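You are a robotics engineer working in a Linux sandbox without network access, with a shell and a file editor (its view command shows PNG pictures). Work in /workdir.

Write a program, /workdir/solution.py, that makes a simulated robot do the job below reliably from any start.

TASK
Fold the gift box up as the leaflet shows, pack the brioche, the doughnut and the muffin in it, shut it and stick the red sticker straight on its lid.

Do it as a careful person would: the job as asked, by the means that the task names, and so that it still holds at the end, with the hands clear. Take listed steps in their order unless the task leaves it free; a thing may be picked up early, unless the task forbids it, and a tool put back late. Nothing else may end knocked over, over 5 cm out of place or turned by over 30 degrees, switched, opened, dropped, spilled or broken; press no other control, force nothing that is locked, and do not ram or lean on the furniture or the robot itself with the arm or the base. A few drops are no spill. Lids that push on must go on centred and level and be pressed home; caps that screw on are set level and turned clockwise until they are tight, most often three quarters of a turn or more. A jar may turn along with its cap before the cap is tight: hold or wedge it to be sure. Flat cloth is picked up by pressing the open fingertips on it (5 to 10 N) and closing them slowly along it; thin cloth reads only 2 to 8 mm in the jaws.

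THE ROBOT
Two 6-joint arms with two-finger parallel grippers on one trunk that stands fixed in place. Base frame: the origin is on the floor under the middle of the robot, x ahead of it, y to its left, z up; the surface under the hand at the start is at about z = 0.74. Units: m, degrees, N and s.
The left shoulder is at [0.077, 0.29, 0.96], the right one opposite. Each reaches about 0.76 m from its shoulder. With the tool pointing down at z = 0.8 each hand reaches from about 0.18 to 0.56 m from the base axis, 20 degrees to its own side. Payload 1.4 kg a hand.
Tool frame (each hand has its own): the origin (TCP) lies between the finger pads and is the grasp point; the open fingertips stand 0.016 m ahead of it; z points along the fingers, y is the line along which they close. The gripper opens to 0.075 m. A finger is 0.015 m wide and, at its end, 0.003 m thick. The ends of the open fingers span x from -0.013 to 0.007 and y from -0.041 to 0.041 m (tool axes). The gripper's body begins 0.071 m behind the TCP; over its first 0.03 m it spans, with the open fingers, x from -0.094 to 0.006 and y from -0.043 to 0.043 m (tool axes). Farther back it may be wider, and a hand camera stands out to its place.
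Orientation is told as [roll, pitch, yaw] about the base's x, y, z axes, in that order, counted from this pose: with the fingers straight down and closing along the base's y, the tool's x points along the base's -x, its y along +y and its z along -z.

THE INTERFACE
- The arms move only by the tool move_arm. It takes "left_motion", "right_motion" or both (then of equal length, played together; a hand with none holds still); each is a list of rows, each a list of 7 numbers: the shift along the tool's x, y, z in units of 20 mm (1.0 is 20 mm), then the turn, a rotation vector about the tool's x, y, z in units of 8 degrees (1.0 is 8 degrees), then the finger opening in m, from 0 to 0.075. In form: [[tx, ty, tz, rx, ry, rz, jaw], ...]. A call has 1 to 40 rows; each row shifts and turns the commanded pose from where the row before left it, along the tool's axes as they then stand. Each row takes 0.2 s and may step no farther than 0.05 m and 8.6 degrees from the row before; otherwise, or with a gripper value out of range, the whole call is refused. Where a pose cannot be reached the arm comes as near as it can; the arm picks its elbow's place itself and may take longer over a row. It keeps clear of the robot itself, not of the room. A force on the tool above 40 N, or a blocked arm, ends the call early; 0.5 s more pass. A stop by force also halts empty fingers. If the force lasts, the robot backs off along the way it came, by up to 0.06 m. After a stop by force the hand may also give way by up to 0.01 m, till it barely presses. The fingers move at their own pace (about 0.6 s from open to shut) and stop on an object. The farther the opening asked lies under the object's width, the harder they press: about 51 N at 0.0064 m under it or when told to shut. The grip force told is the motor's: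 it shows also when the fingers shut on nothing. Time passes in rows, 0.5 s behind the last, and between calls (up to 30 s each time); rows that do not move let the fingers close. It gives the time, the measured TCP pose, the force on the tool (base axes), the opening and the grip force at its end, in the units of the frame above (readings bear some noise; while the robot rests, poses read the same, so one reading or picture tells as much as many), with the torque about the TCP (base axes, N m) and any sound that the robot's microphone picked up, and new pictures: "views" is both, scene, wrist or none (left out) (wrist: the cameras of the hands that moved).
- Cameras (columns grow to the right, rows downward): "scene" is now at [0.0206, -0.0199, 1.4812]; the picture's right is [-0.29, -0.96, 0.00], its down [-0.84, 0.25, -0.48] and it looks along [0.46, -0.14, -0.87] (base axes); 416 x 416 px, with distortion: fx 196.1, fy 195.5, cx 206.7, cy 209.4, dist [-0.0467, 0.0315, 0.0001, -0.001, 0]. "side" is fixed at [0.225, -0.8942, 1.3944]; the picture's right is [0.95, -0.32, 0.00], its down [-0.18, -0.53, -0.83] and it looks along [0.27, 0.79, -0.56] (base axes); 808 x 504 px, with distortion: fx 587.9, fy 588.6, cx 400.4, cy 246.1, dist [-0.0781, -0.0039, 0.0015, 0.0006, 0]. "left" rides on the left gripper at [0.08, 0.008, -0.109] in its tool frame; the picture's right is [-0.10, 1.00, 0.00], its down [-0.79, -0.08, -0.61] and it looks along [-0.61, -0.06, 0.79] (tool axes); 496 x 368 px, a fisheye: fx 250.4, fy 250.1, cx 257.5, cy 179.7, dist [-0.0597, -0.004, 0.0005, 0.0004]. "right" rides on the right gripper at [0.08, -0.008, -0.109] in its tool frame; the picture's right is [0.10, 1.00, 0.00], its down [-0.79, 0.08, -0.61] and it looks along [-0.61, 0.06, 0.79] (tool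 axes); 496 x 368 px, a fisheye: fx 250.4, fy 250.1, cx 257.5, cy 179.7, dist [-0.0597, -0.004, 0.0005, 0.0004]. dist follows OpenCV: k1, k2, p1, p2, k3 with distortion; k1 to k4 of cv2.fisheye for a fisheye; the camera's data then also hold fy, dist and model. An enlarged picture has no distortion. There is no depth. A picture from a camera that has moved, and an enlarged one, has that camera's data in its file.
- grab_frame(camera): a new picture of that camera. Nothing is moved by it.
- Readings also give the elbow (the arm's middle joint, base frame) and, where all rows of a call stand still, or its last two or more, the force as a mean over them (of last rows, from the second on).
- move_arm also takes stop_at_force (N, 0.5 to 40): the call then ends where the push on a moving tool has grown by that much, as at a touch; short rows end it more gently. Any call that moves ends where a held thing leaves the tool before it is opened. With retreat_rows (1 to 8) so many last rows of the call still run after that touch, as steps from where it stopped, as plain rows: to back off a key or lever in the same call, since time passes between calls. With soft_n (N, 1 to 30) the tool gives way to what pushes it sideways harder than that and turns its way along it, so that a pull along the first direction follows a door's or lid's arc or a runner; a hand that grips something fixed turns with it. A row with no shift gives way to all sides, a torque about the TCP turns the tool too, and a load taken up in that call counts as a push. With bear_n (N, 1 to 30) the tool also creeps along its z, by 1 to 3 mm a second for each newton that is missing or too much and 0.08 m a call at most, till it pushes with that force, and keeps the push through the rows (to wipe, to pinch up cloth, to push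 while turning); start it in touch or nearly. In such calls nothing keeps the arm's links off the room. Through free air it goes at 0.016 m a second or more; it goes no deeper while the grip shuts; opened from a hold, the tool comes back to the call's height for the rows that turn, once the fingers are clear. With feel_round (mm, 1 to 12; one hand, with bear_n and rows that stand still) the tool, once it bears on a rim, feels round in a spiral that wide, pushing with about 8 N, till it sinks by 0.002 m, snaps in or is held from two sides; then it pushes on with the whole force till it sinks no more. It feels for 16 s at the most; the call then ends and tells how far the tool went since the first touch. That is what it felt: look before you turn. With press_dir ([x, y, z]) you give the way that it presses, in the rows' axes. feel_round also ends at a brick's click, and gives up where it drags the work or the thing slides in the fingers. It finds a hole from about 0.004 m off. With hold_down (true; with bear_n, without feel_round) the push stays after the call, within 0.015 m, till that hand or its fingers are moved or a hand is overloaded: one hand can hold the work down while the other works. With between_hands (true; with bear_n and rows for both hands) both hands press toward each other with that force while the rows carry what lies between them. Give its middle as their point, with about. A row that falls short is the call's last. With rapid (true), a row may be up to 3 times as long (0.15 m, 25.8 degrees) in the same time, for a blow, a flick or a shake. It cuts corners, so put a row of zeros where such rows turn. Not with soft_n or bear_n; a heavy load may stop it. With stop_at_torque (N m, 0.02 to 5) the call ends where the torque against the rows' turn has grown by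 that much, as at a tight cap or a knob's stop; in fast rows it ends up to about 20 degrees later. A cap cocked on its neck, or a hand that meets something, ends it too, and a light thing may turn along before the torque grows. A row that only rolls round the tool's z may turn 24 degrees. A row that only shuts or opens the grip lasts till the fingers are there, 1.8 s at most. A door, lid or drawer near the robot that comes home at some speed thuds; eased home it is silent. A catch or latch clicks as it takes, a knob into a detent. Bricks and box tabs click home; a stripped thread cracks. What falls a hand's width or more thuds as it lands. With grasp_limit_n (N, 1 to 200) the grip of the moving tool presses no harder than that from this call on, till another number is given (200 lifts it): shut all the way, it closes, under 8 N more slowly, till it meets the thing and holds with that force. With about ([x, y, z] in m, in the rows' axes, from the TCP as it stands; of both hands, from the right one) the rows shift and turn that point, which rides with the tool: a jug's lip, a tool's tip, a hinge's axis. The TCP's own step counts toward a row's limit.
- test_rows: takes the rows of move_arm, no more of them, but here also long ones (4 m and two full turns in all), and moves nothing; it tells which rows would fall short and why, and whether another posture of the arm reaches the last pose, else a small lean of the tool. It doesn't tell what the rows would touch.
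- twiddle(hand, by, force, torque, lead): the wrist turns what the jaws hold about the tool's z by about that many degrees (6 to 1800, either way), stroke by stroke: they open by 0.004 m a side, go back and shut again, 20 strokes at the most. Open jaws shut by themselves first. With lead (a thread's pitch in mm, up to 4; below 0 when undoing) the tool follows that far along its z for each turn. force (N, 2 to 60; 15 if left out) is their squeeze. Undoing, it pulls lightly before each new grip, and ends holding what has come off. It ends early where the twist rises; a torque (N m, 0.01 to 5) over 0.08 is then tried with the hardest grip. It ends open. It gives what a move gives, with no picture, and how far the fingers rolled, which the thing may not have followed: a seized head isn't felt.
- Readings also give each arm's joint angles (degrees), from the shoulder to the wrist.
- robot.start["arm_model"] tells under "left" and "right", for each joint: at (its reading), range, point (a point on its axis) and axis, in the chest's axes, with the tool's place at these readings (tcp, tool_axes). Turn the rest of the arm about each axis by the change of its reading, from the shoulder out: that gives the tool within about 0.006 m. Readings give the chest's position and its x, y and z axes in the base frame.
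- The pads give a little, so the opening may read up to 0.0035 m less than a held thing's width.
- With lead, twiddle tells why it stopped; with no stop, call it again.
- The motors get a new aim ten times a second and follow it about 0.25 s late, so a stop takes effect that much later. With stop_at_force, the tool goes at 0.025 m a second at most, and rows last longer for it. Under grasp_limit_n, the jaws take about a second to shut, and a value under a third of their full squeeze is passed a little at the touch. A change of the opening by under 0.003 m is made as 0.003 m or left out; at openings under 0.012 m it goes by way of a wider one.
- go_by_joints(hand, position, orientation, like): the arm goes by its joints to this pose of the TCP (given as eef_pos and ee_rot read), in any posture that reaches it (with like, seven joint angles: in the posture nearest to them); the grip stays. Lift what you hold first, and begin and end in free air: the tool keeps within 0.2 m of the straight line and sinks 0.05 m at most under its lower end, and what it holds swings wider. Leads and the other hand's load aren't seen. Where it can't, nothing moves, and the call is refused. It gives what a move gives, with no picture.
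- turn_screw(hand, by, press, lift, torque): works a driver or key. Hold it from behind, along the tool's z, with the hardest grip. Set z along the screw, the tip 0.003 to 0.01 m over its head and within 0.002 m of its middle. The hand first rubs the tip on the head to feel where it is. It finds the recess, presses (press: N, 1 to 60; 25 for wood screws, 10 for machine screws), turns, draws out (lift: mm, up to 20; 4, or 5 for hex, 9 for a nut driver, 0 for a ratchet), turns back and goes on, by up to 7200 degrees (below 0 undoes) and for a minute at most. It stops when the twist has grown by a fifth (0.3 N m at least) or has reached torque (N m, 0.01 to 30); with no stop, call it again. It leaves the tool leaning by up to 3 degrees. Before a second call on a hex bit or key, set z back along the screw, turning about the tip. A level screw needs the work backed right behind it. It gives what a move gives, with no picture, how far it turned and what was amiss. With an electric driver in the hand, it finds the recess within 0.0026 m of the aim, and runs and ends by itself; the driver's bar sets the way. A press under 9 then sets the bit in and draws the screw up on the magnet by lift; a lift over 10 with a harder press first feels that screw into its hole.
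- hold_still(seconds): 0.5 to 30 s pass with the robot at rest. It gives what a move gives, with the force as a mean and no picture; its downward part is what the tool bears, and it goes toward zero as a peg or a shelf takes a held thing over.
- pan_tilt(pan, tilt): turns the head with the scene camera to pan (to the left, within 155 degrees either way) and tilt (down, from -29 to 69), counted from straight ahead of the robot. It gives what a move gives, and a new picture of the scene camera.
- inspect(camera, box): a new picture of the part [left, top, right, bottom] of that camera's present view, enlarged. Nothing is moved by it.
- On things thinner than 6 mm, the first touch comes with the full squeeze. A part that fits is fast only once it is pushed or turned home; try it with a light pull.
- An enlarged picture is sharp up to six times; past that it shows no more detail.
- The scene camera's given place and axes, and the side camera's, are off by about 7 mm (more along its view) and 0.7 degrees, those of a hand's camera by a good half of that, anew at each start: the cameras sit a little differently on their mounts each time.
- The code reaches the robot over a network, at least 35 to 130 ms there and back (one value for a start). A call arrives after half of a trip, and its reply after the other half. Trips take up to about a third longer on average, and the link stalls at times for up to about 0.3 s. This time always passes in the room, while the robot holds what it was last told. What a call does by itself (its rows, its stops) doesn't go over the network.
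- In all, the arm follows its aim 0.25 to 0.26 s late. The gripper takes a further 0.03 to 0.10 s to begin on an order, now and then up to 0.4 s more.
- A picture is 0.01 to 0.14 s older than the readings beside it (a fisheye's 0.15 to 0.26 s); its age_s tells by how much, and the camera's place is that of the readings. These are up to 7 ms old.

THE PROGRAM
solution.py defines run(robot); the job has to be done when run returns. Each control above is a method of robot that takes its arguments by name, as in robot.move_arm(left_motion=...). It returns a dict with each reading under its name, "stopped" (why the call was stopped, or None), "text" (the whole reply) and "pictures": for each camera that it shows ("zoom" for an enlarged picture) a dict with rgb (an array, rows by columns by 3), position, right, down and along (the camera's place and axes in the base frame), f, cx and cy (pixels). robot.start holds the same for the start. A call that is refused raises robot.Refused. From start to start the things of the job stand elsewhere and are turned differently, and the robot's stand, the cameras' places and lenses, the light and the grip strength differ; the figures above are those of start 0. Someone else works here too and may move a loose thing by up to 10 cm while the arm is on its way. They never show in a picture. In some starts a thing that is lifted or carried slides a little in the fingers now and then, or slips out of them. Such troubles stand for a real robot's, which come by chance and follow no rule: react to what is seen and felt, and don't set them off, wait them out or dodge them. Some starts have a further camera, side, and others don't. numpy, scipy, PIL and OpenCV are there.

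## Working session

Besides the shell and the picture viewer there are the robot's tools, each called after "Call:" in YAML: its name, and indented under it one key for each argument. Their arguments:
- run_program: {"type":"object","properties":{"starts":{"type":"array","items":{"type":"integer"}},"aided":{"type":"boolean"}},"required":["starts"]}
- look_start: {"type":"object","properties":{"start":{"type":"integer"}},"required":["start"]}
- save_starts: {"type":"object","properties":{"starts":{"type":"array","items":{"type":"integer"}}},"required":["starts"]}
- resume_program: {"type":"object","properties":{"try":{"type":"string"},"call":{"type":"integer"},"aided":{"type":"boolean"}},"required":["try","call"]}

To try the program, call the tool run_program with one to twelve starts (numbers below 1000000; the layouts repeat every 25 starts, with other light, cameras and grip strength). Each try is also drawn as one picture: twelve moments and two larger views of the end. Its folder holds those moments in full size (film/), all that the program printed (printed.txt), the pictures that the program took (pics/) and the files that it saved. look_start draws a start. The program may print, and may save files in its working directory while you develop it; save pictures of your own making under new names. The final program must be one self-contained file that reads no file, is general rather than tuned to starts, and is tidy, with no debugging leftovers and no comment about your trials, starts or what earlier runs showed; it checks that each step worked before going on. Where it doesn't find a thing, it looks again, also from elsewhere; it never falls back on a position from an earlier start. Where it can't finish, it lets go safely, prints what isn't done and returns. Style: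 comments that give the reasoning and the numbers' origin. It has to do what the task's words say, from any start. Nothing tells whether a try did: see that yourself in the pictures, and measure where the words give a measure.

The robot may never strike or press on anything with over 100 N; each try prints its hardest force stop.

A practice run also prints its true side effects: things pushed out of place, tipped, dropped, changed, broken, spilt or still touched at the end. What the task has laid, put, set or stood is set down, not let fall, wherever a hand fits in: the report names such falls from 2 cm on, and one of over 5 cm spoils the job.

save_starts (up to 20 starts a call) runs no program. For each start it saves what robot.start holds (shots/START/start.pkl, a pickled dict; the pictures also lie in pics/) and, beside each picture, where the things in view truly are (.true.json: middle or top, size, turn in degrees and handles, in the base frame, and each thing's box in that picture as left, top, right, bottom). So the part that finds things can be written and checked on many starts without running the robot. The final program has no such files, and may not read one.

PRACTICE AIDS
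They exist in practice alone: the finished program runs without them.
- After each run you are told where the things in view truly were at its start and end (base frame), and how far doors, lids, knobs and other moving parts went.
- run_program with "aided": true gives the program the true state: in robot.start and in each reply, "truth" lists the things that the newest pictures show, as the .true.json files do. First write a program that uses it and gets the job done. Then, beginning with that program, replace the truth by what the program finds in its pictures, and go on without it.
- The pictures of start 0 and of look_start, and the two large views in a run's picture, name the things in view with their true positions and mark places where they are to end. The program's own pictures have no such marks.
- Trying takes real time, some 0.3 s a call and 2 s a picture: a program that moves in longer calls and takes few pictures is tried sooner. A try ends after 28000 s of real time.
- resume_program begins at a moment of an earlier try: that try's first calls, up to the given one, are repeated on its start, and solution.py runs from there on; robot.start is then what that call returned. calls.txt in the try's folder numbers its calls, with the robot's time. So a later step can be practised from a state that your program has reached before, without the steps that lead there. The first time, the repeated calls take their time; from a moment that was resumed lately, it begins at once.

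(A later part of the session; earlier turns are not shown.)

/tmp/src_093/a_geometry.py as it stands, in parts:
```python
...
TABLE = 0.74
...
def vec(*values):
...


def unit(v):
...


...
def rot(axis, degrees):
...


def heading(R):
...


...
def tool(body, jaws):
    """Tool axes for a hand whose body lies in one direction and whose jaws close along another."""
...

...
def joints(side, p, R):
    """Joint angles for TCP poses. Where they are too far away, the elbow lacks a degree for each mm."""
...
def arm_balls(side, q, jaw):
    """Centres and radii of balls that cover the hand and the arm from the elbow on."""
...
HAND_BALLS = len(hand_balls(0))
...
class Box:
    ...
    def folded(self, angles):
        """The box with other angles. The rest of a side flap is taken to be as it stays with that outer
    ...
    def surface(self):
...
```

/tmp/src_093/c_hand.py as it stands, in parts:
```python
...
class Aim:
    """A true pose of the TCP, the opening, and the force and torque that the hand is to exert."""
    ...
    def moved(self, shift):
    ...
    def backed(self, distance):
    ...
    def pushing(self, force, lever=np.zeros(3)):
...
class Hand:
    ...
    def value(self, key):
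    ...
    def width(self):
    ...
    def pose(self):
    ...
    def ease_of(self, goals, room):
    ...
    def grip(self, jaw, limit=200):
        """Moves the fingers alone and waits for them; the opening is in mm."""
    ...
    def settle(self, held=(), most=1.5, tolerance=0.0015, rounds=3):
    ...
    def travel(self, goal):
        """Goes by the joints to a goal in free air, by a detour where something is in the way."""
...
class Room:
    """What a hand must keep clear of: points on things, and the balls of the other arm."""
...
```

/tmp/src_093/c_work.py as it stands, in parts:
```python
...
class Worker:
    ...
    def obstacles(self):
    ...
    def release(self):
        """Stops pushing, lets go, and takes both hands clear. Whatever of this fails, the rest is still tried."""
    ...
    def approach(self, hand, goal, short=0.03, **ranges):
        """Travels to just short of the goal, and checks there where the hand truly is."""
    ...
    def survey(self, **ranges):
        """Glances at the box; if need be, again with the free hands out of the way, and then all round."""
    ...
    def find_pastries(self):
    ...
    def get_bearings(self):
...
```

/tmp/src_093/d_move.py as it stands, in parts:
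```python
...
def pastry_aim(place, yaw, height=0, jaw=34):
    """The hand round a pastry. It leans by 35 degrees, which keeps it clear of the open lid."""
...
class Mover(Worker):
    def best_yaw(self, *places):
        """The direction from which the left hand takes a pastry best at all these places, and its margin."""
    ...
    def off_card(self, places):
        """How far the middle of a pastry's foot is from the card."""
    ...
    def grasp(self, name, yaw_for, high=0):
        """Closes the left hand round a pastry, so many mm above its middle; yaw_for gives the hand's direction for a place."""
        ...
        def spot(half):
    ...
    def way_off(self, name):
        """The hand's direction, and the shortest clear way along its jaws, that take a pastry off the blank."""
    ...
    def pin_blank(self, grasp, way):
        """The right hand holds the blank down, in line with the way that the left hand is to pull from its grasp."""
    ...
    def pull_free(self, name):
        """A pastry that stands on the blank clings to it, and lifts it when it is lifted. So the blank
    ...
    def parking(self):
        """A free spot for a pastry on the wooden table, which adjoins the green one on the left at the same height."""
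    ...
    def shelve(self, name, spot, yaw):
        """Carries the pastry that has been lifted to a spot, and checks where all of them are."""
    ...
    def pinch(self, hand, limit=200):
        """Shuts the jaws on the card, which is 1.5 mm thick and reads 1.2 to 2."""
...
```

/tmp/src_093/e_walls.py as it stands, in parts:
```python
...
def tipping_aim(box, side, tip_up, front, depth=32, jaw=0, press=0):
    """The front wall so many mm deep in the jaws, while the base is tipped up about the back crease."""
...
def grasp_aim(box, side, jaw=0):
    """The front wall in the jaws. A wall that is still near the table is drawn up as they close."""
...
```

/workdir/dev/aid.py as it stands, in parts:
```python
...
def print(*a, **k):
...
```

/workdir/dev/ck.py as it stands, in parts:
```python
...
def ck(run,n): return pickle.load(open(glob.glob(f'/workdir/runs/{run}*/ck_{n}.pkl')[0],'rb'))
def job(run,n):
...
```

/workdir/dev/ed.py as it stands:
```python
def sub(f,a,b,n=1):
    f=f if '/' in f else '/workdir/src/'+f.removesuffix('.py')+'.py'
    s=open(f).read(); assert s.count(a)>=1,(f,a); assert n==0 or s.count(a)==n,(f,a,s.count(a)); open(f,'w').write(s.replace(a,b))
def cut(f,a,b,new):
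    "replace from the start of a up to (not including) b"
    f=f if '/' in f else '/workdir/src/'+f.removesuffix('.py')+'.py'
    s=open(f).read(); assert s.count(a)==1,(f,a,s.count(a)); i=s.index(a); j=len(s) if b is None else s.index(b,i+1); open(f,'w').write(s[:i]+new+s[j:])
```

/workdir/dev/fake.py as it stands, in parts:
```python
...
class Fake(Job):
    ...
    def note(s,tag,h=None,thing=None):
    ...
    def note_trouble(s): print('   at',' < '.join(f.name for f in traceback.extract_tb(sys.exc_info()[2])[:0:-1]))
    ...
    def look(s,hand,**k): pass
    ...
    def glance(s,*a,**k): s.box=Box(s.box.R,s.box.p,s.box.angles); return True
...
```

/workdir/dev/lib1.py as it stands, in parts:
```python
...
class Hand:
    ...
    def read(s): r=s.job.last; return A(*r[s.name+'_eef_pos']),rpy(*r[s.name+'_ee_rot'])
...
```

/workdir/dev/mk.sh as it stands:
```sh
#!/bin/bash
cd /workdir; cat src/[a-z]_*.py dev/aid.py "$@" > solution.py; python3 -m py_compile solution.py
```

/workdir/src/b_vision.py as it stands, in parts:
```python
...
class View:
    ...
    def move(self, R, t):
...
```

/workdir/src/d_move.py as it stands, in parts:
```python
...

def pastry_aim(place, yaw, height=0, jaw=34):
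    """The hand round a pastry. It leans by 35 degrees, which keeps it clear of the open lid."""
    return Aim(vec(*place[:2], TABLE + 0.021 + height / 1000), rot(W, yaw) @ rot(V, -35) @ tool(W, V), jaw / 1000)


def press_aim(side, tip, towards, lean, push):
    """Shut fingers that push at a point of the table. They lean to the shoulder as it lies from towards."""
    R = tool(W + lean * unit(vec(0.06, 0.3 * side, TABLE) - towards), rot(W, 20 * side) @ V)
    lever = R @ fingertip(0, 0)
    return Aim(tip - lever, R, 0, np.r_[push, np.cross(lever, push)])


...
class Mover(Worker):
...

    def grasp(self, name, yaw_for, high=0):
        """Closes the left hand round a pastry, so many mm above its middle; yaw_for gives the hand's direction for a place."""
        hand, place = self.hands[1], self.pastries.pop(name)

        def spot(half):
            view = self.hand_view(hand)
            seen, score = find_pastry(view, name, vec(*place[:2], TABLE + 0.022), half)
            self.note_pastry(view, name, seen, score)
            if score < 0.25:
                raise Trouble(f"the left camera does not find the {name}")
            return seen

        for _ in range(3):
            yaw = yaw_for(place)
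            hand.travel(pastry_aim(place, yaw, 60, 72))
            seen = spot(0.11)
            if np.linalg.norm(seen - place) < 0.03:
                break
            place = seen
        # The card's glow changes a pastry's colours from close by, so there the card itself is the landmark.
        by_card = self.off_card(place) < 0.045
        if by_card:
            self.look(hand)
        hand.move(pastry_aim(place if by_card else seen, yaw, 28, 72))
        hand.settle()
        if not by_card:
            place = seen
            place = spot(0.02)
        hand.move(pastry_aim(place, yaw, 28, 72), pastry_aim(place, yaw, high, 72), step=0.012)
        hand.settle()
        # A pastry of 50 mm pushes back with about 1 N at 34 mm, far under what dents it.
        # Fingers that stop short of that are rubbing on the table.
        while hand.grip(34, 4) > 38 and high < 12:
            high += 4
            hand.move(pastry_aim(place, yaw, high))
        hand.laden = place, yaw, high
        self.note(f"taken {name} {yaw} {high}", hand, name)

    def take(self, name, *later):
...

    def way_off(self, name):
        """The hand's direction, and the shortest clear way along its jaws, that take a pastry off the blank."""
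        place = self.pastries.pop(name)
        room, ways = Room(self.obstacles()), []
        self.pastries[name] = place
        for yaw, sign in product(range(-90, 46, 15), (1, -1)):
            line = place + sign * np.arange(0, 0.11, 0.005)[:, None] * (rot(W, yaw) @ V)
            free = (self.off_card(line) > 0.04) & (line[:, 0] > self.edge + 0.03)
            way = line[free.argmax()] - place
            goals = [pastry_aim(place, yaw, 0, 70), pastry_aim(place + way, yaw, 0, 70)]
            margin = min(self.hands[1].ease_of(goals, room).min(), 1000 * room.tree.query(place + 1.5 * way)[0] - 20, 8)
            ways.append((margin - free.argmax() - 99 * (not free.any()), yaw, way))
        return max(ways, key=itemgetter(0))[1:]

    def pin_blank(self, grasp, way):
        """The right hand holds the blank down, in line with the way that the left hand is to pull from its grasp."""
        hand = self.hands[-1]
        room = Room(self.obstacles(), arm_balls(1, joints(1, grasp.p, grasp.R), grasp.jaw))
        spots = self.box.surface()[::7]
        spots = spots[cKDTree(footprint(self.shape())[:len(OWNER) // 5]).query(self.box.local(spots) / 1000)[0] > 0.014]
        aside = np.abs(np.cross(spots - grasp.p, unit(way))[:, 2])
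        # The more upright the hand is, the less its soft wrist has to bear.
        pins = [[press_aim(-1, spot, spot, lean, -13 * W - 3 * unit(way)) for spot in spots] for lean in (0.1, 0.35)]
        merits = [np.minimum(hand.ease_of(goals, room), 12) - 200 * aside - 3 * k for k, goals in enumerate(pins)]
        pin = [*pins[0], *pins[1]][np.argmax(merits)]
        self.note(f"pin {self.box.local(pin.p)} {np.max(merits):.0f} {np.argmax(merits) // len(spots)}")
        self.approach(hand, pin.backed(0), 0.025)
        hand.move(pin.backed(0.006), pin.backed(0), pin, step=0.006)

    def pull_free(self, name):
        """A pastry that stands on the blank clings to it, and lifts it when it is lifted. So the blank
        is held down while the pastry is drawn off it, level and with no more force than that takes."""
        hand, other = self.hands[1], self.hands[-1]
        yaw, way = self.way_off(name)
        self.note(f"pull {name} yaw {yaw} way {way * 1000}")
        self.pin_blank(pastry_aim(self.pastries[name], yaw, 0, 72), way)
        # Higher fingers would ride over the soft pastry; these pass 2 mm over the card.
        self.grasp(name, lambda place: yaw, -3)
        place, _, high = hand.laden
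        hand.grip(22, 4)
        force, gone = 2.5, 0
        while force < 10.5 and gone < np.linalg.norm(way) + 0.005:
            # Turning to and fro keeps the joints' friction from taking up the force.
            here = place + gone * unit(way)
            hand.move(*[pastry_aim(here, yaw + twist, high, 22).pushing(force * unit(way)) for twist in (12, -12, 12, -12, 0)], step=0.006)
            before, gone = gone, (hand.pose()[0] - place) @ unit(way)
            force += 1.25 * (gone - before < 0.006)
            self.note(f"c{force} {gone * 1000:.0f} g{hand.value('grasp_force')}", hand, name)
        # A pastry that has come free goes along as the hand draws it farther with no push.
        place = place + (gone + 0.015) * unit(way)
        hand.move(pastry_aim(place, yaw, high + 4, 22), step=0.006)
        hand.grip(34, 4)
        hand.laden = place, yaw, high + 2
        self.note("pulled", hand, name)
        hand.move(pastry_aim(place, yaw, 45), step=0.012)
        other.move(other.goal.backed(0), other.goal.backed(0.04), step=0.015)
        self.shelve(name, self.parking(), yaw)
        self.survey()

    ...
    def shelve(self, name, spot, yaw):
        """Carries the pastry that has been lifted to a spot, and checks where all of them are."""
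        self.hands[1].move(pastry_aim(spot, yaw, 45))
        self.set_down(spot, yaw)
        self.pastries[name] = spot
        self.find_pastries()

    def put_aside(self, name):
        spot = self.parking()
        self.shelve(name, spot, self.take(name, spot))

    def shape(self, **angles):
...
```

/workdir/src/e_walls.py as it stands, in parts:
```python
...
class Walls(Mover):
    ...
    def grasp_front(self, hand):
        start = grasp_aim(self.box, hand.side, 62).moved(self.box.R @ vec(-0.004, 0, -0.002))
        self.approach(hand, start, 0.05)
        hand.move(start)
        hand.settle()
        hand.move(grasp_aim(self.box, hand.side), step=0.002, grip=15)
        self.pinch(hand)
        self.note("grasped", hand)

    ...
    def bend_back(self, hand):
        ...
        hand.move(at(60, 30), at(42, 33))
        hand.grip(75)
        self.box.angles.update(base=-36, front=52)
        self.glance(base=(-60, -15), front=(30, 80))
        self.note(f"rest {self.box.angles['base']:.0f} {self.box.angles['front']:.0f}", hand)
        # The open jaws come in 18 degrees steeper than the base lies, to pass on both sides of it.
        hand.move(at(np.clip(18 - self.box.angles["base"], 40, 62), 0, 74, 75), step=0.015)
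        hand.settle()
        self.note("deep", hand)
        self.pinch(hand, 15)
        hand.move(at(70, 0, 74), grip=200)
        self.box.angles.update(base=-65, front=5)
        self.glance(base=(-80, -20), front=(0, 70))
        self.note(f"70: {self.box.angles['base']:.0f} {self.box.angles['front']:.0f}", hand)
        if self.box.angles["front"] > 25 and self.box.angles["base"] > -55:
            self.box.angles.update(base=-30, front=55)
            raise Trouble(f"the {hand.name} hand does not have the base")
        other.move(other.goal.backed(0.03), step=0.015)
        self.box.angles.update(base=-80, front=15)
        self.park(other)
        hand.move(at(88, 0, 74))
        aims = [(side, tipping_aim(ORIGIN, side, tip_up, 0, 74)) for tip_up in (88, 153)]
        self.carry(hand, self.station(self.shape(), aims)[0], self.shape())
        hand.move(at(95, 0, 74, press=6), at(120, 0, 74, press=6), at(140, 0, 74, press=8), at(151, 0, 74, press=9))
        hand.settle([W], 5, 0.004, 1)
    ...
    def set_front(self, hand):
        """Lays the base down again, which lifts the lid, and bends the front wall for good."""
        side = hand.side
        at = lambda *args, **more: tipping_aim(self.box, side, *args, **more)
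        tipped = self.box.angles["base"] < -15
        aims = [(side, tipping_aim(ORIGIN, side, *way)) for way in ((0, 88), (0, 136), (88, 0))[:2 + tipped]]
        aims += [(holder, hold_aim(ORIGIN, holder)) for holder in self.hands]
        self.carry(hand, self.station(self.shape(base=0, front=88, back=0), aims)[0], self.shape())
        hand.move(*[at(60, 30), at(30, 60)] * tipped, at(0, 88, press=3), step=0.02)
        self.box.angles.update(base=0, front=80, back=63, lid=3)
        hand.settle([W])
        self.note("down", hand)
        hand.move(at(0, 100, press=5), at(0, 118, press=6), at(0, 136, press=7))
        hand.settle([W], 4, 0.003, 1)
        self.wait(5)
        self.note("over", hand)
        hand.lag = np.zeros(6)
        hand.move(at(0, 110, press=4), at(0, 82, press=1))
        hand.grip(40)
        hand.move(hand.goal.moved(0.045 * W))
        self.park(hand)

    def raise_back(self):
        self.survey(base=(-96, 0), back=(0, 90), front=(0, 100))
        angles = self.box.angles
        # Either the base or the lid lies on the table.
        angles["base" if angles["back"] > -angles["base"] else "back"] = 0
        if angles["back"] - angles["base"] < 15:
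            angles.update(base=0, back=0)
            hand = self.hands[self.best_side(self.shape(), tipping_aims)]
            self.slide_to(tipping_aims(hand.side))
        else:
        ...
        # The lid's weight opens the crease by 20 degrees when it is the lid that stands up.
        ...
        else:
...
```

View /workdir/dev/m.png

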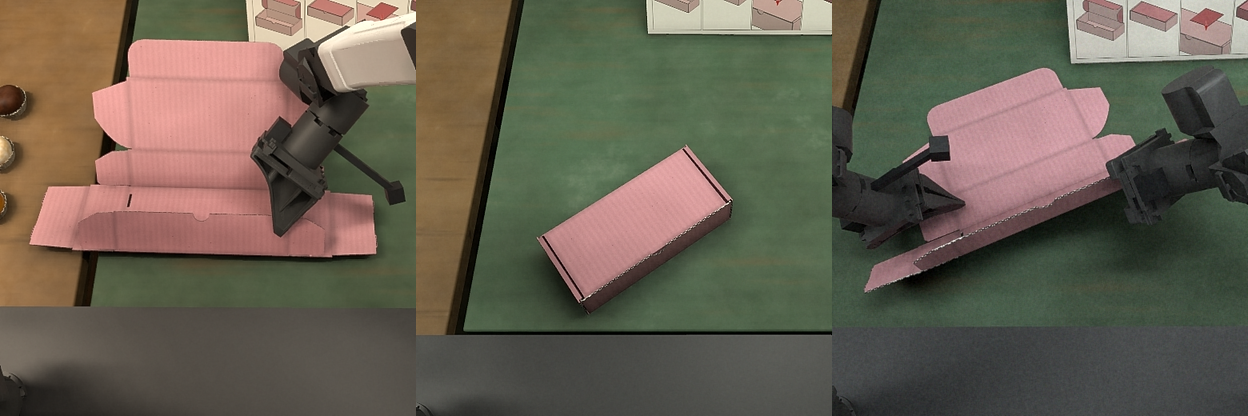

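```bash
cd /workdir && cat src/c_station.py; sed -n 62,231p src/g_lid.py
```

```text
# ---------------------------------------------------------------- where on the table to work

ORIGIN = Box(np.eye(3), vec(0, 0, TABLE))


def footprint(shape):
    """Some points of a box that stands at the origin, in m from there."""
    Rs, ts = placed_frames(shape)
    edges = np.einsum("nij,nj->ni", Rs[OWNER], EDGE_AT) + ts[OWNER]
    return np.vstack([edges[::5], shape.surface()[::23]]) - ORIGIN.p


def find_station(box, shape, aims, hands, things, edge):
    """The place for the box, not far from where it is, at which the hands reach all the aims with
    ease, its shape is clear of things, and the table is under it. Shape and aims are those for a
    box at the origin; an aim is a side, its hand's goal, and perhaps where the other hand is
    meanwhile. Returns the place and its cost."""
    x, y, angle = np.mgrid[0.27:0.53:0.012, -0.2:0.201:0.02, -75:76:7.5].reshape(3, -1)
    R = np.concatenate([turn(np.outer(np.radians(angle), W)), box.R[None]])
    p = np.vstack([np.c_[x, y, x * 0 + TABLE], box.p])
    # While the front wall lies flat, a fingertip stands on the table before it.
    front = -0.12 if max(abs(shape.angles[name]) for name in ("front", "back", "base")) < 20 else -0.06
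    corners = p[:, None] + np.einsum("nij,kj->nki", R, [(u, k * v, 0) for u, v in ((-0.06, 0.1), (front, 0.04)) for k in (1, -1)])
    overhang = np.maximum(edge - corners[..., 0].min(1), 0)
    margin, room = np.where(overhang < 0.05, 18.0, -99), Room(things)
    for side, goal, *_ in aims:
        good = margin > -8
        wrench = np.hstack([R[good] @ goal.wrench[:3], R[good] @ goal.wrench[3:]]) if goal.wrench.any() else None
        ease = hands[side].ease(p[good] + R[good] @ (goal.p - ORIGIN.p), R[good] @ goal.R, goal.jaw, room, wrench)
        margin[good] = np.minimum(margin[good], ease)
    R, p, margin, overhang = (a[margin > -8] for a in (R, p, margin, overhang))
    if not len(p):
        return box, np.inf
    points = p[:, None] + np.einsum("nij,kj->nki", R, footprint(shape))
    gap = cKDTree(things[:, :2]).query(points[..., :2], distance_upper_bound=0.03)[0].min(1)
    way = np.linalg.norm(p - box.p, axis=1) + 0.15 * np.linalg.norm(rotvec(R @ box.R.T), axis=1)
    cost = (18 - margin)**2 / 20 + (np.maximum(0.03 - gap, 0) * 1000)**2 / 30 + overhang * 400 + way * 15 + 4 * (way > 1e-6)
    R, p, cost = (a[np.argsort(cost)[:400]] for a in (R, p, cost))

    def arm(side, goal):
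        return arm_balls(side, joints(side, p + R @ (goal.p - ORIGIN.p), R @ goal.R), goal.jaw)

    apart = np.full(len(p), 0.025)
    for side, goal, beside in (entry for entry in aims if len(entry) == 3):
        gaps = arms_apart(arm(side, goal), arm(-side, beside))
        # The gap between the hands themselves is the same at every place.
        gaps[:, :HAND_BALLS, :HAND_BALLS] = 1
        apart = np.minimum(apart, gaps.min((1, 2)))
    cost += (25 - 1000 * apart)**2 / 25
    best = np.argmin(cost)
    return Box(R[best], p[best], box.angles), cost[best]


def same_place(a, b):
    return np.allclose(a.p, b.p) and np.allclose(a.R, b.R)


def route(box, target, shape, things):
    """Places from the box to the target. It turns about its middle, on a bow that keeps it clear of things."""
    points = footprint(shape)
    middle = points.mean(0) * (1, 1, 0)
    start = box.p + box.R @ middle, box.R
    p, R = (np.array(column) for column in zip(start, *between(*start, target.p + target.R @ middle, target.R, 0.014, 4)))
    p = p - R @ middle
    swept, bow = p[:, None] + np.einsum("nij,kj->nki", R, points), np.sin(np.linspace(0, np.pi, len(p)))[:, None]
    tree = cKDTree(things[:, :2])

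    def cost(offset):
        gap = tree.query((swept + (bow * offset)[:, None])[..., :2], distance_upper_bound=0.02)[0].min(1)
        return np.sum(np.maximum(0.02 - gap, 0)**2) * 1e4 + 30 * np.linalg.norm(offset)

    steps = np.arange(-0.06, 0.061, 0.02)
    offset = min((vec(x, y, 0) for x in steps for y in steps), key=cost)
    return [Box(axes, place, box.angles) for axes, place in zip(R, p + bow * offset)]
        self.survey()
        self.find_pastries()
        shape = self.shape()
        aims = [(1, pastry_aim(shape.world((-5, v, 0)), 0, height, 58)) for v in (-66, 66) for height in (0, 70)]
        aims += [(side, goal) for side in self.hands for goal in (wing_aim(shape, side, 0, 20), hold_aim(shape, side))]
        if self.pastries and not same_place(self.make_room(shape, aims), self.box):
            self.move_box(self.holder(), shape, aims)
        for hand in self.hands.values():
            self.let_go(hand)
        for _ in range(5):
            self.search_pastries()
            if self.pastries:
                self.pack(min(self.pastries, key=lambda name: self.pastries[name][0]))
                self.find_pastries()
                self.survey()
        if len(self.packed) < len(PASTRIES):
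            raise Trouble("not in the box: " + ", ".join(PASTRIES.keys() - self.packed.keys()))

    def holder(self):
        """The hand that holds the box, else the one that reaches it best."""
        holding = [hand for hand in self.hands.values() if hand.holding]
        return holding[0] if holding else self.handiest(lambda side: [hold_aim(self.box, side, 40).backed(0.045), hold_aim(self.box, side)])

    def bend_wing(self, hand, ahead):
        """Folds a wing flat on the lid. Returns the opening at which the jaws stopped."""
        box, side = self.box, hand.side
        name = "wing" + SIDE_NAME[side]
        at = lambda *args: wing_aim(box, side, *args)
        self.approach(hand, at(box.angles[name], 20), 0.035)
        start = box.angles[name]
        hand.move(at(start, 20))
        hand.settle()
        hand.move(*[at(angle, 3, ahead) for angle in (*np.arange(start, 90, 12), 100, 113, 126, 140)], step=0.012)
        # Only a wing that is squeezed flat on the lid springs back no farther than square.
        squeezed = hand.grip(0, 15)
        self.wait(0.5)
        self.note("squeezed", hand)
        hand.move(*[at(angle) for angle in (140, 120, 100, 80)], at(80).backed(0.045), step=0.015)
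        self.park(hand)
        # Lid and wing together read 4 to 6 mm.
        box.angles[name] = 95
        self.survey(**{name: (80, 110) if 3 < squeezed < 9 else (0, 85)})
        return squeezed

    def bend_wings(self):
        self.survey(wing_left=(0, 110), wing_right=(0, 110))
        ahead = {1: 5, -1: 5}
        for side in (1, -1) * 3:
            if self.box.angles["wing" + SIDE_NAME[side]] < 86:
                shape = self.shape()
                goals = [wing_aim(shape, side, angle, 20).backed(0.035) for angle in (0, 80)] + [wing_aim(shape, side, 140)]
                aims = [(side, goal, hold_aim(shape, -side)) for goal in goals]
                self.move_box(self.hands[-side], shape, aims + [(side, hold_aim(shape, side))])
                holder = self.hands[-side]
                holder.move(holder.goal.pushing(-6 * W, self.box.p - holder.goal.p))
                self.survey(lid=(-6, 15))
                # Empty jaws have stayed behind the lid.
                ahead[side] += 7 if self.bend_wing(self.hands[side], ahead[side]) < 0.7 else -6
                holder.move(holder.goal.backed(0))
        if min(self.box.angles["wing_left"], self.box.angles["wing_right"]) < 80:
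            raise Trouble("the lid's wings do not stay bent")

    def bend_tuck(self, hand):
        """Bends the tuck flap only half way: its spring against the front wall is all that keeps the lid shut."""
        box, side = self.box, hand.side
        self.approach(hand, tuck_aim(box, side, box.angles["tuck"], 50), 0.045)
        start = box.angles["tuck"]
        hand.move(tuck_aim(box, side, start, 50))
        hand.settle()
        self.pinch(hand)
        hand.move(*[tuck_aim(box, side, angle, press=6) for angle in np.linspace(start, 84, 11)])
        hand.settle()
        self.wait(3)
        self.note("bent", hand)
        hand.lag = np.zeros(6)
        hand.move(*[tuck_aim(box, side, angle, press=press) for angle, press in ((68, 5), (56, 3), (45, 0))])
        hand.grip(30)
        hand.move(hand.goal.backed(0.04))
        box.angles["tuck"] = 45
        self.park(hand)
        self.survey(tuck=(0, 80))

    def tuck_in(self, hand):
        """Brings the lid down with the tuck flap held in, while the other hand keeps the box from sliding away."""
        box, side, other = self.box, hand.side, self.hands[-hand.side]
        at = lambda *args, **more: tucking_aim(box, side, *args, **more)
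        stop = lambda *args: backstop_aim(box, -side, *args)
        self.approach(other, stop(14))
        other.move(stop(10), stop(3), step=0.015)
        other.settle()
        lid, tuck = box.angles["lid"], box.angles["tuck"]
        self.approach(hand, at(lid, tuck, off=10), 0.035, lid=(lid - 9, lid + 9), tuck=(30, 80))
        lid, tuck = box.angles["lid"], box.angles["tuck"]
        hand.move(at(lid, tuck, off=8))
        hand.settle()
        hand.move(*[at(angle, tuck + 12) for angle in np.linspace(lid, 48, 6)], step=0.015)
        other.move(stop(0))
        hand.settle()
        self.note("48", hand)
        # The flap's edge reaches the front wall's top at 56 degrees; by then it must be over 100 to pass inside.
        for lid, tuck in ((50, 76), (51, 92), (52, 103), (53, 108), (57, 108), (61, 108), (65, 108), (70, 106)):
            self.move({hand: [at(lid, tuck)], other: [stop(0, (tuck - 60) / 30)]}, step=0.008)
            self.note(f"{lid} {tuck}", hand)
            hand.catch_up(most=3)
            other.catch_up()
            if lid == 53:
                box.angles.update(lid=lid, tuck=tuck)
                self.look(hand, lid=(47, 59), tuck=(96, 114))
                if box.angles["tuck"] < 88:
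                    # A lid that went on down now would keep too little spring for another try.
                    hand.move(at(45, 60), at(30, 45, 10), step=0.012)
                    box.angles.update(lid=30, tuck=48)
                    raise Trouble("the tuck flap does not pass inside")
        # Under 62 degrees the flap would jump out over the wall, so the lid goes well down before the jaws open.
        hand.lag, other.lag = np.zeros(6), np.zeros(6)
        self.move({hand: [lid_aim(box, side, 76, 3, 22, 36), lid_aim(box, side, 80, 3.5, 10, 42)], other: [stop(1), stop(2)]}, step=0.008)
        self.note("80", hand)
        self.press_lid(hand)
        other.move(stop(15), stop(15).backed(0.05))
        self.park(other)

    def press_lid(self, hand):
        """The longer the lid is held down, the less its crease pulls it open again."""
        box, side = self.box, hand.side
        hand.move(lid_aim(box, side, 83, 4), lid_aim(box, side, 90, 6), step=0.008)
        self.wait(6)
        self.note("90", hand)
        hand.move(lid_aim(box, side, 90).moved(0.06 * W), step=0.012)
        box.angles.update(lid=90, tuck=88)
        self.park(hand)

    def find_lid(self, **ranges):
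        """From above, a lid that has sprung half open has the outline of a shut one. The edges within tell them apart."""
        self.survey(**ranges)
        box = self.box
        if box.angles["lid"] > 15:
            view, balls = self.head_view(box.world((0, 0, 50)), 0.17), self.balls()
            spreads = {**dict.fromkeys(HINGES, 2), "base": 0.5, "lid": 10, "tuck": 10}
            guesses = box, box.folded({"lid": 90, "tuck": 88}), box.folded({"lid": 53, "tuck": 55})
            fits = [fit_box(view, guess, balls, box.p, BOX_DOUBT, spreads)[0] for guess in guesses]
            best = max(fits, key=lambda fit: inner_share(view, fit, balls))
            box.angles.update(lid=min(best.angles["lid"], 91), tuck=best.angles["tuck"])
            self.note(f"lid {best.angles['lid']:.0f} tuck {best.angles['tuck']:.0f}", self.hands[1])

    def shut(self):
        # Seen edge-on, a tuck flap that has been bent might be taken for a flat one.
        self.find_lid(lid=(0, 93), tuck=(35 * (self.box.angles["tuck"] > 32), 100))
        if self.box.angles["lid"] > 89:
            return
        shape = self.shape(lid=0)
        hand = self.hands[self.best_side(shape, lambda side: shutting_aims(shape, side))]
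        # Under a lid that leans farther, no hand gets at the front wall.
        if self.box.angles["lid"] < 10:
            self.move_box(self.holder(), shape, shutting_aims(shape, hand.side))
            self.let_go(self.holder())
        for _ in range(2):
            if self.box.angles["tuck"] < 32:
                self.survey(lid=(-6, 15))
                self.bend_tuck(hand)
        if self.box.angles["lid"] < 72:
            self.tuck_in(hand)
            self.find_lid(lid=(30, 93))
        for _ in range(2):
            # Only a tuck flap that is inside keeps the lid so low.
            if 72 <= self.box.angles["lid"] <= 89:
                self.approach(hand, lid_aim(self.box, hand.side, self.box.angles["lid"]))
                self.press_lid(hand)
                self.find_lid(lid=(30, 93))
        if self.box.angles["lid"] < 86:
            raise Trouble("the lid does not stay shut")
```

```bash
cd /workdir && cat > dev/t7.py <<'EOF'
exec(open('/workdir/dev/ck.py').read())
import re
for d in sorted(glob.glob('/workdir/runs/08[34]_*')+glob.glob('/workdir/runs/094_*')):
    L=open(d+'/log.txt').read(); m=re.findall(r'#(\d+) \d+s down',L)
    if not m: continue
    run=d.split('/')[-1]; J=job(run,int(m[0]))
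    h=min(J.hands.values(),key=lambda h:h.pose()[0][2]); g=tipping_aim(J.box,h.side,0,136)
    c,r=arm_balls(h.side,joints(h.side,g.p,g.R),0); out=[]
    for back in (63,75):
        dd=cKDTree(J.box.folded(dict(back=back)).surface()).query(c)[0]-r; out.append('%.0f(%d) hand %.0f'%(dd[HAND_BALLS:].min()*1000,dd[HAND_BALLS:].argmin(),dd[16:HAND_BALLS].min()*1000))
    o=re.findall(r'over err.*back=(\d+)',L)
    print(run,h.name,J.box.p[:2]*1000,round(heading(J.box.R)),*out,o[:1],'leant' in L)
EOF
python3 dev/t7.py
```

```text
084_start30 right [306. 100.] 0 -27(0) hand -3 -4(0) hand -25 ['70'] True
084_start31 right [354.   0.] -15 -27(0) hand -3 -4(0) hand -25 ['70'] True
084_start32 left [ 294. -120.] 7 -20(0) hand -3 -7(0) hand -22 ['59'] True
084_start33 right [402.  40.] -30 -13(0) hand -3 -9(0) hand -25 ['53'] False
084_start36 left [ 450. -120.] 22 -15(0) hand -3 -8(0) hand -22 ['54'] True
084_start37 right [282.  40.] 0 -26(0) hand -3 -2(0) hand -25 ['69'] True
084_start38 left [ 414. -120.] 22 -14(0) hand -3 -9(0) hand -22 ['53'] False
084_start44 left [390. -40.] 30 -14(0) hand -3 -9(0) hand -22 ['55'] False
084_start45 left [390. -40.] 30 -14(0) hand -3 -9(0) hand -22 ['52'] False
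084_start49 right [474.   0.] -38 -13(0) hand -3 -8(0) hand -25 ['51'] False
094_start201 left [ 330. -140.] 7 -20(0) hand -3 -7(0) hand -22 ['48'] True
094_start206 right [438. -40.] -45 -11(1) hand -3 -9(0) hand -25 ['57'] False
094_start209 right [402.  80.] -30 -11(1) hand -3 -9(0) hand -25 ['54'] True
094_start212 right [282. 100.] 0 -26(0) hand -3 -5(0) hand -25 [] True
094_start215 left [ 438. -160.] 15 -18(0) hand -3 -8(0) hand -22 ['59'] True
094_start219 left [ 378. -100.] 30 -10(1) hand -3 -11(0) hand -22 ['58'] False
094_start223 right [330. 140.] -15 -13(0) hand -3 -9(0) hand -25 ['49'] True
094_start224 left [474.  40.] 38 -18(0) hand -3 -8(0) hand -22 ['60'] True
```

```bash
cd /workdir && cat > /tmp/e.py <<'EOF'
exec(open('/workdir/dev/ed.py').read())
f='e_walls'
sub(f,'''        hand.move(at(0, 100, press=5), at(0, 118, press=6), at(0, 136, press=7))
        hand.settle([W], 4, 0.003, 1)
''','''        # The wrist pushes the lid back here. Should it catch on the lid's edge instead, the wall is bent as far as it can be.
        with suppress(Trouble):
            hand.move(at(0, 100, press=5), at(0, 118, press=6), at(0, 136, press=7))
            hand.settle([W], 4, 0.003, 1)
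''')
sub(f,'''        self.note("deep", hand)
        self.pinch(hand, 15)
''','''        self.note("deep", hand)
        # The front wall may prop the jaws open. Each squeeze leaves it flatter, and its edge slides on as they open.
        for _ in range(3):
            if hand.grip(0, 15) < 4:
                break
            self.note("propped", hand)
            hand.grip(min(75, hand.width() * 1000 + 25))
        self.pinch(hand, 15)
''')
cut(f,'''        start = grasp_aim(self.box, hand.side, 62).moved(''','''        hand.move(start)
        hand.settle()
        hand.move(grasp_aim''','''        # On a tipped base, the head camera cannot tell a wall that leans towards it from one that leans away.
        ranges = {"front": (0, 100)} if self.box.angles["base"] < -15 else {}
        for _ in range(3):
            front, start = self.box.angles["front"], grasp_aim(self.box, hand.side, 62).moved(self.box.R @ vec(-0.004, 0, -0.002))
            self.approach(hand, start, 0.05, **ranges)
            if abs(self.box.angles["front"] - front) < 10:
                break
''')
sub(f,'''        self.survey(base=(-96, 0), back=(0, 90), front=(0, 100))
        angles = self.box.angles
''','''        ranges = {"base": (-96, 0), "back": (0, 90), "front": (0, 100)}
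        try:
            self.survey(**ranges)
        except Trouble:
            # The box may have rocked over, from its base on to its lid or the other way.
            self.box.angles.update(base=-self.box.angles["back"], back=-self.box.angles["base"])
            self.survey(**ranges)
        angles = self.box.angles
''')
f='d_move'
cut(f,'def pastry_aim','def press_aim','''def pastry_aim(place, yaw, height=0, jaw=27, lean=35):
    """The hand round a pastry. The usual lean keeps it clear of the open lid. At 27 mm, a pastry
    pushes back with 1 to 2 N: enough to carry it, and far under what dents it."""
    return Aim(vec(*place[:2], TABLE + 0.021 + height / 1000), rot(W, yaw) @ rot(V, -lean) @ tool(W, V), jaw / 1000)


''')
sub(f,'def grasp(self, name, yaw_for, high=0):','def grasp(self, name, yaw_for, high=0, lean=35):')
sub(f,'''        hand, place = self.hands[1], self.pastries.pop(name)

''','''        hand, place = self.hands[1], self.pastries.pop(name)
        at = lambda where, height, jaw=72: pastry_aim(where, yaw, height, jaw, lean)

''')
sub(f,'hand.travel(pastry_aim(place, yaw, 60, 72))','hand.travel(at(place, 60))')
cut(f,'''        if by_card:
            self.look(hand)''','''        hand.laden = place, yaw, high''','''        try:
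            if by_card:
                self.look(hand)
        except Trouble:
            by_card = False
        hand.move(at(place if by_card else seen, 28))
        hand.settle()
        if not by_card:
            place = seen
            place = spot(0.02)
        hand.move(at(place, 28), at(place, high), step=0.012)
        hand.settle()
        # Fingers that stop short are rubbing on the table.
        while hand.grip(27, 4) > 34 and high < 12:
            high += 4
            hand.move(at(place, high, 27))
''')
cut(f,'    def way_off','    def pin_blank','''    def way_off(self, name):
        """The hand's direction and lean, and the shortest clear way along its jaws, that take a pastry off the blank."""
        place = self.pastries.pop(name)
        room, ways = Room(self.obstacles()), []
        self.pastries[name] = place
        for yaw, sign, lean in product(range(-90, 46, 15), (1, -1), self.leans):
            line = place + sign * np.arange(0, 0.11, 0.005)[:, None] * (rot(W, yaw) @ V)
            free = (self.off_card(line) > 0.04) & (line[:, 0] > self.edge + 0.03)
            way = line[free.argmax()] - place
            goals = [pastry_aim(place + shift, yaw, height, 70, lean) for shift, height in ((0, 0), (0, 60), (way, 0))]
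            margin = min(self.hands[1].ease_of(goals, room).min(), 1000 * room.tree.query(place + 1.5 * way)[0] - 20, 8)
            # Under fingers that lean, the soft pastry slips out.
            ways.append((margin - free.argmax() - 99 * (not free.any()) - lean / 4, yaw, lean, way))
        return max(ways, key=itemgetter(0))[1:]

''')
sub(f,'''        hand.move(pin.backed(0.006), pin.backed(0), pin, step=0.006)
''','''        hand.move(pin.backed(0.006))
        hand.settle()
        # A push that began in the air would swing the soft wrist aside, and the blank with it.
        hand.move(pin.backed(-0.003), pin, step=0.004)
        self.glance()
''')
cut(f,'''        yaw, way = self.way_off(name)''','''        other.move(other.goal.backed(0), other''','''        yaw, lean, way = self.way_off(name)
        self.note(f"pull {name} yaw {yaw} lean {lean} way {way * 1000}")
        self.pin_blank(pastry_aim(self.pastries[name], yaw, 0, 72, lean), way)
        # Higher fingers would ride over the soft pastry; these pass 2 mm over the card.
        self.grasp(name, lambda place: yaw, -1 - lean / 15, lean)
        place, _, high = hand.laden
        force, gone = 2.5, 0
        while force < 10.5 and gone < np.linalg.norm(way) + 0.005:
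            # Turning to and fro keeps the joints' friction from taking up the force.
            here, push = place + gone * unit(way), force * (unit(way) - self.down * W)
            hand.move(*[pastry_aim(here, yaw + twist, high, lean=lean).pushing(push, -0.01 * W) for twist in (self.twist, -self.twist, self.twist, -self.twist, 0)], step=0.006)
            before, gone = gone, (hand.pose()[0] - place) @ unit(way)
            force += 1.25 * (gone - before < 0.006)
            self.note(f"c{force} {gone * 1000:.0f} g{hand.value('grasp_force')}", hand, name)
        # A pastry that has come free goes along as the hand draws it farther with no push.
        place = place + (gone + 0.015) * unit(way)
        hand.move(pastry_aim(place, yaw, high + 4, lean=lean), step=0.006)
        hand.laden = place, yaw, high + 2
        self.note("pulled", hand, name)
        hand.move(pastry_aim(place, yaw, 45, lean=lean), step=0.012)
''')
sub(f,'''        self.hands[1].move(pastry_aim(spot, yaw, 45))
''','''        self.hands[1].travel(pastry_aim(spot, yaw, 55))
''')
sub(f,'''self.shelve(name, self.parking(), yaw)
        self.survey()''','''spot = self.parking()
        self.shelve(name, spot, self.best_yaw(spot)[0])
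        self.survey()''')
EOF
python3 /tmp/e.py; cat > dev/x1.py <<'EOF'
def experiment(j, L, R):
    j.get_bearings()
    k = int(j.robot.start['pictures']['scene']['f'] * 1000) % 3
    j.leans, j.down, j.twist = [((5, 20, 35), 0.0, 12), ((5, 20, 35), 0.35, 8), ((-5, 10, 25), 0.2, 8)][k]
    print('variant', k)
    j.survey(front=(0, 75))
    j.find_pastries()
    for _ in range(4):
        on_it = [name for name, place in j.pastries.items() if j.off_card(place) < 0.022]
        print('variant on', on_it)
        if not on_it: break
        try: j.pull_free(max(on_it, key=lambda name: j.pastries[name][0]))
        except Trouble as why:
            print('variant trouble', why); j.note_trouble(); j.release(); j.survey(); j.find_pastries()
EOF
dev/mk.sh dev/x1.py
```

```text
(no output)
```

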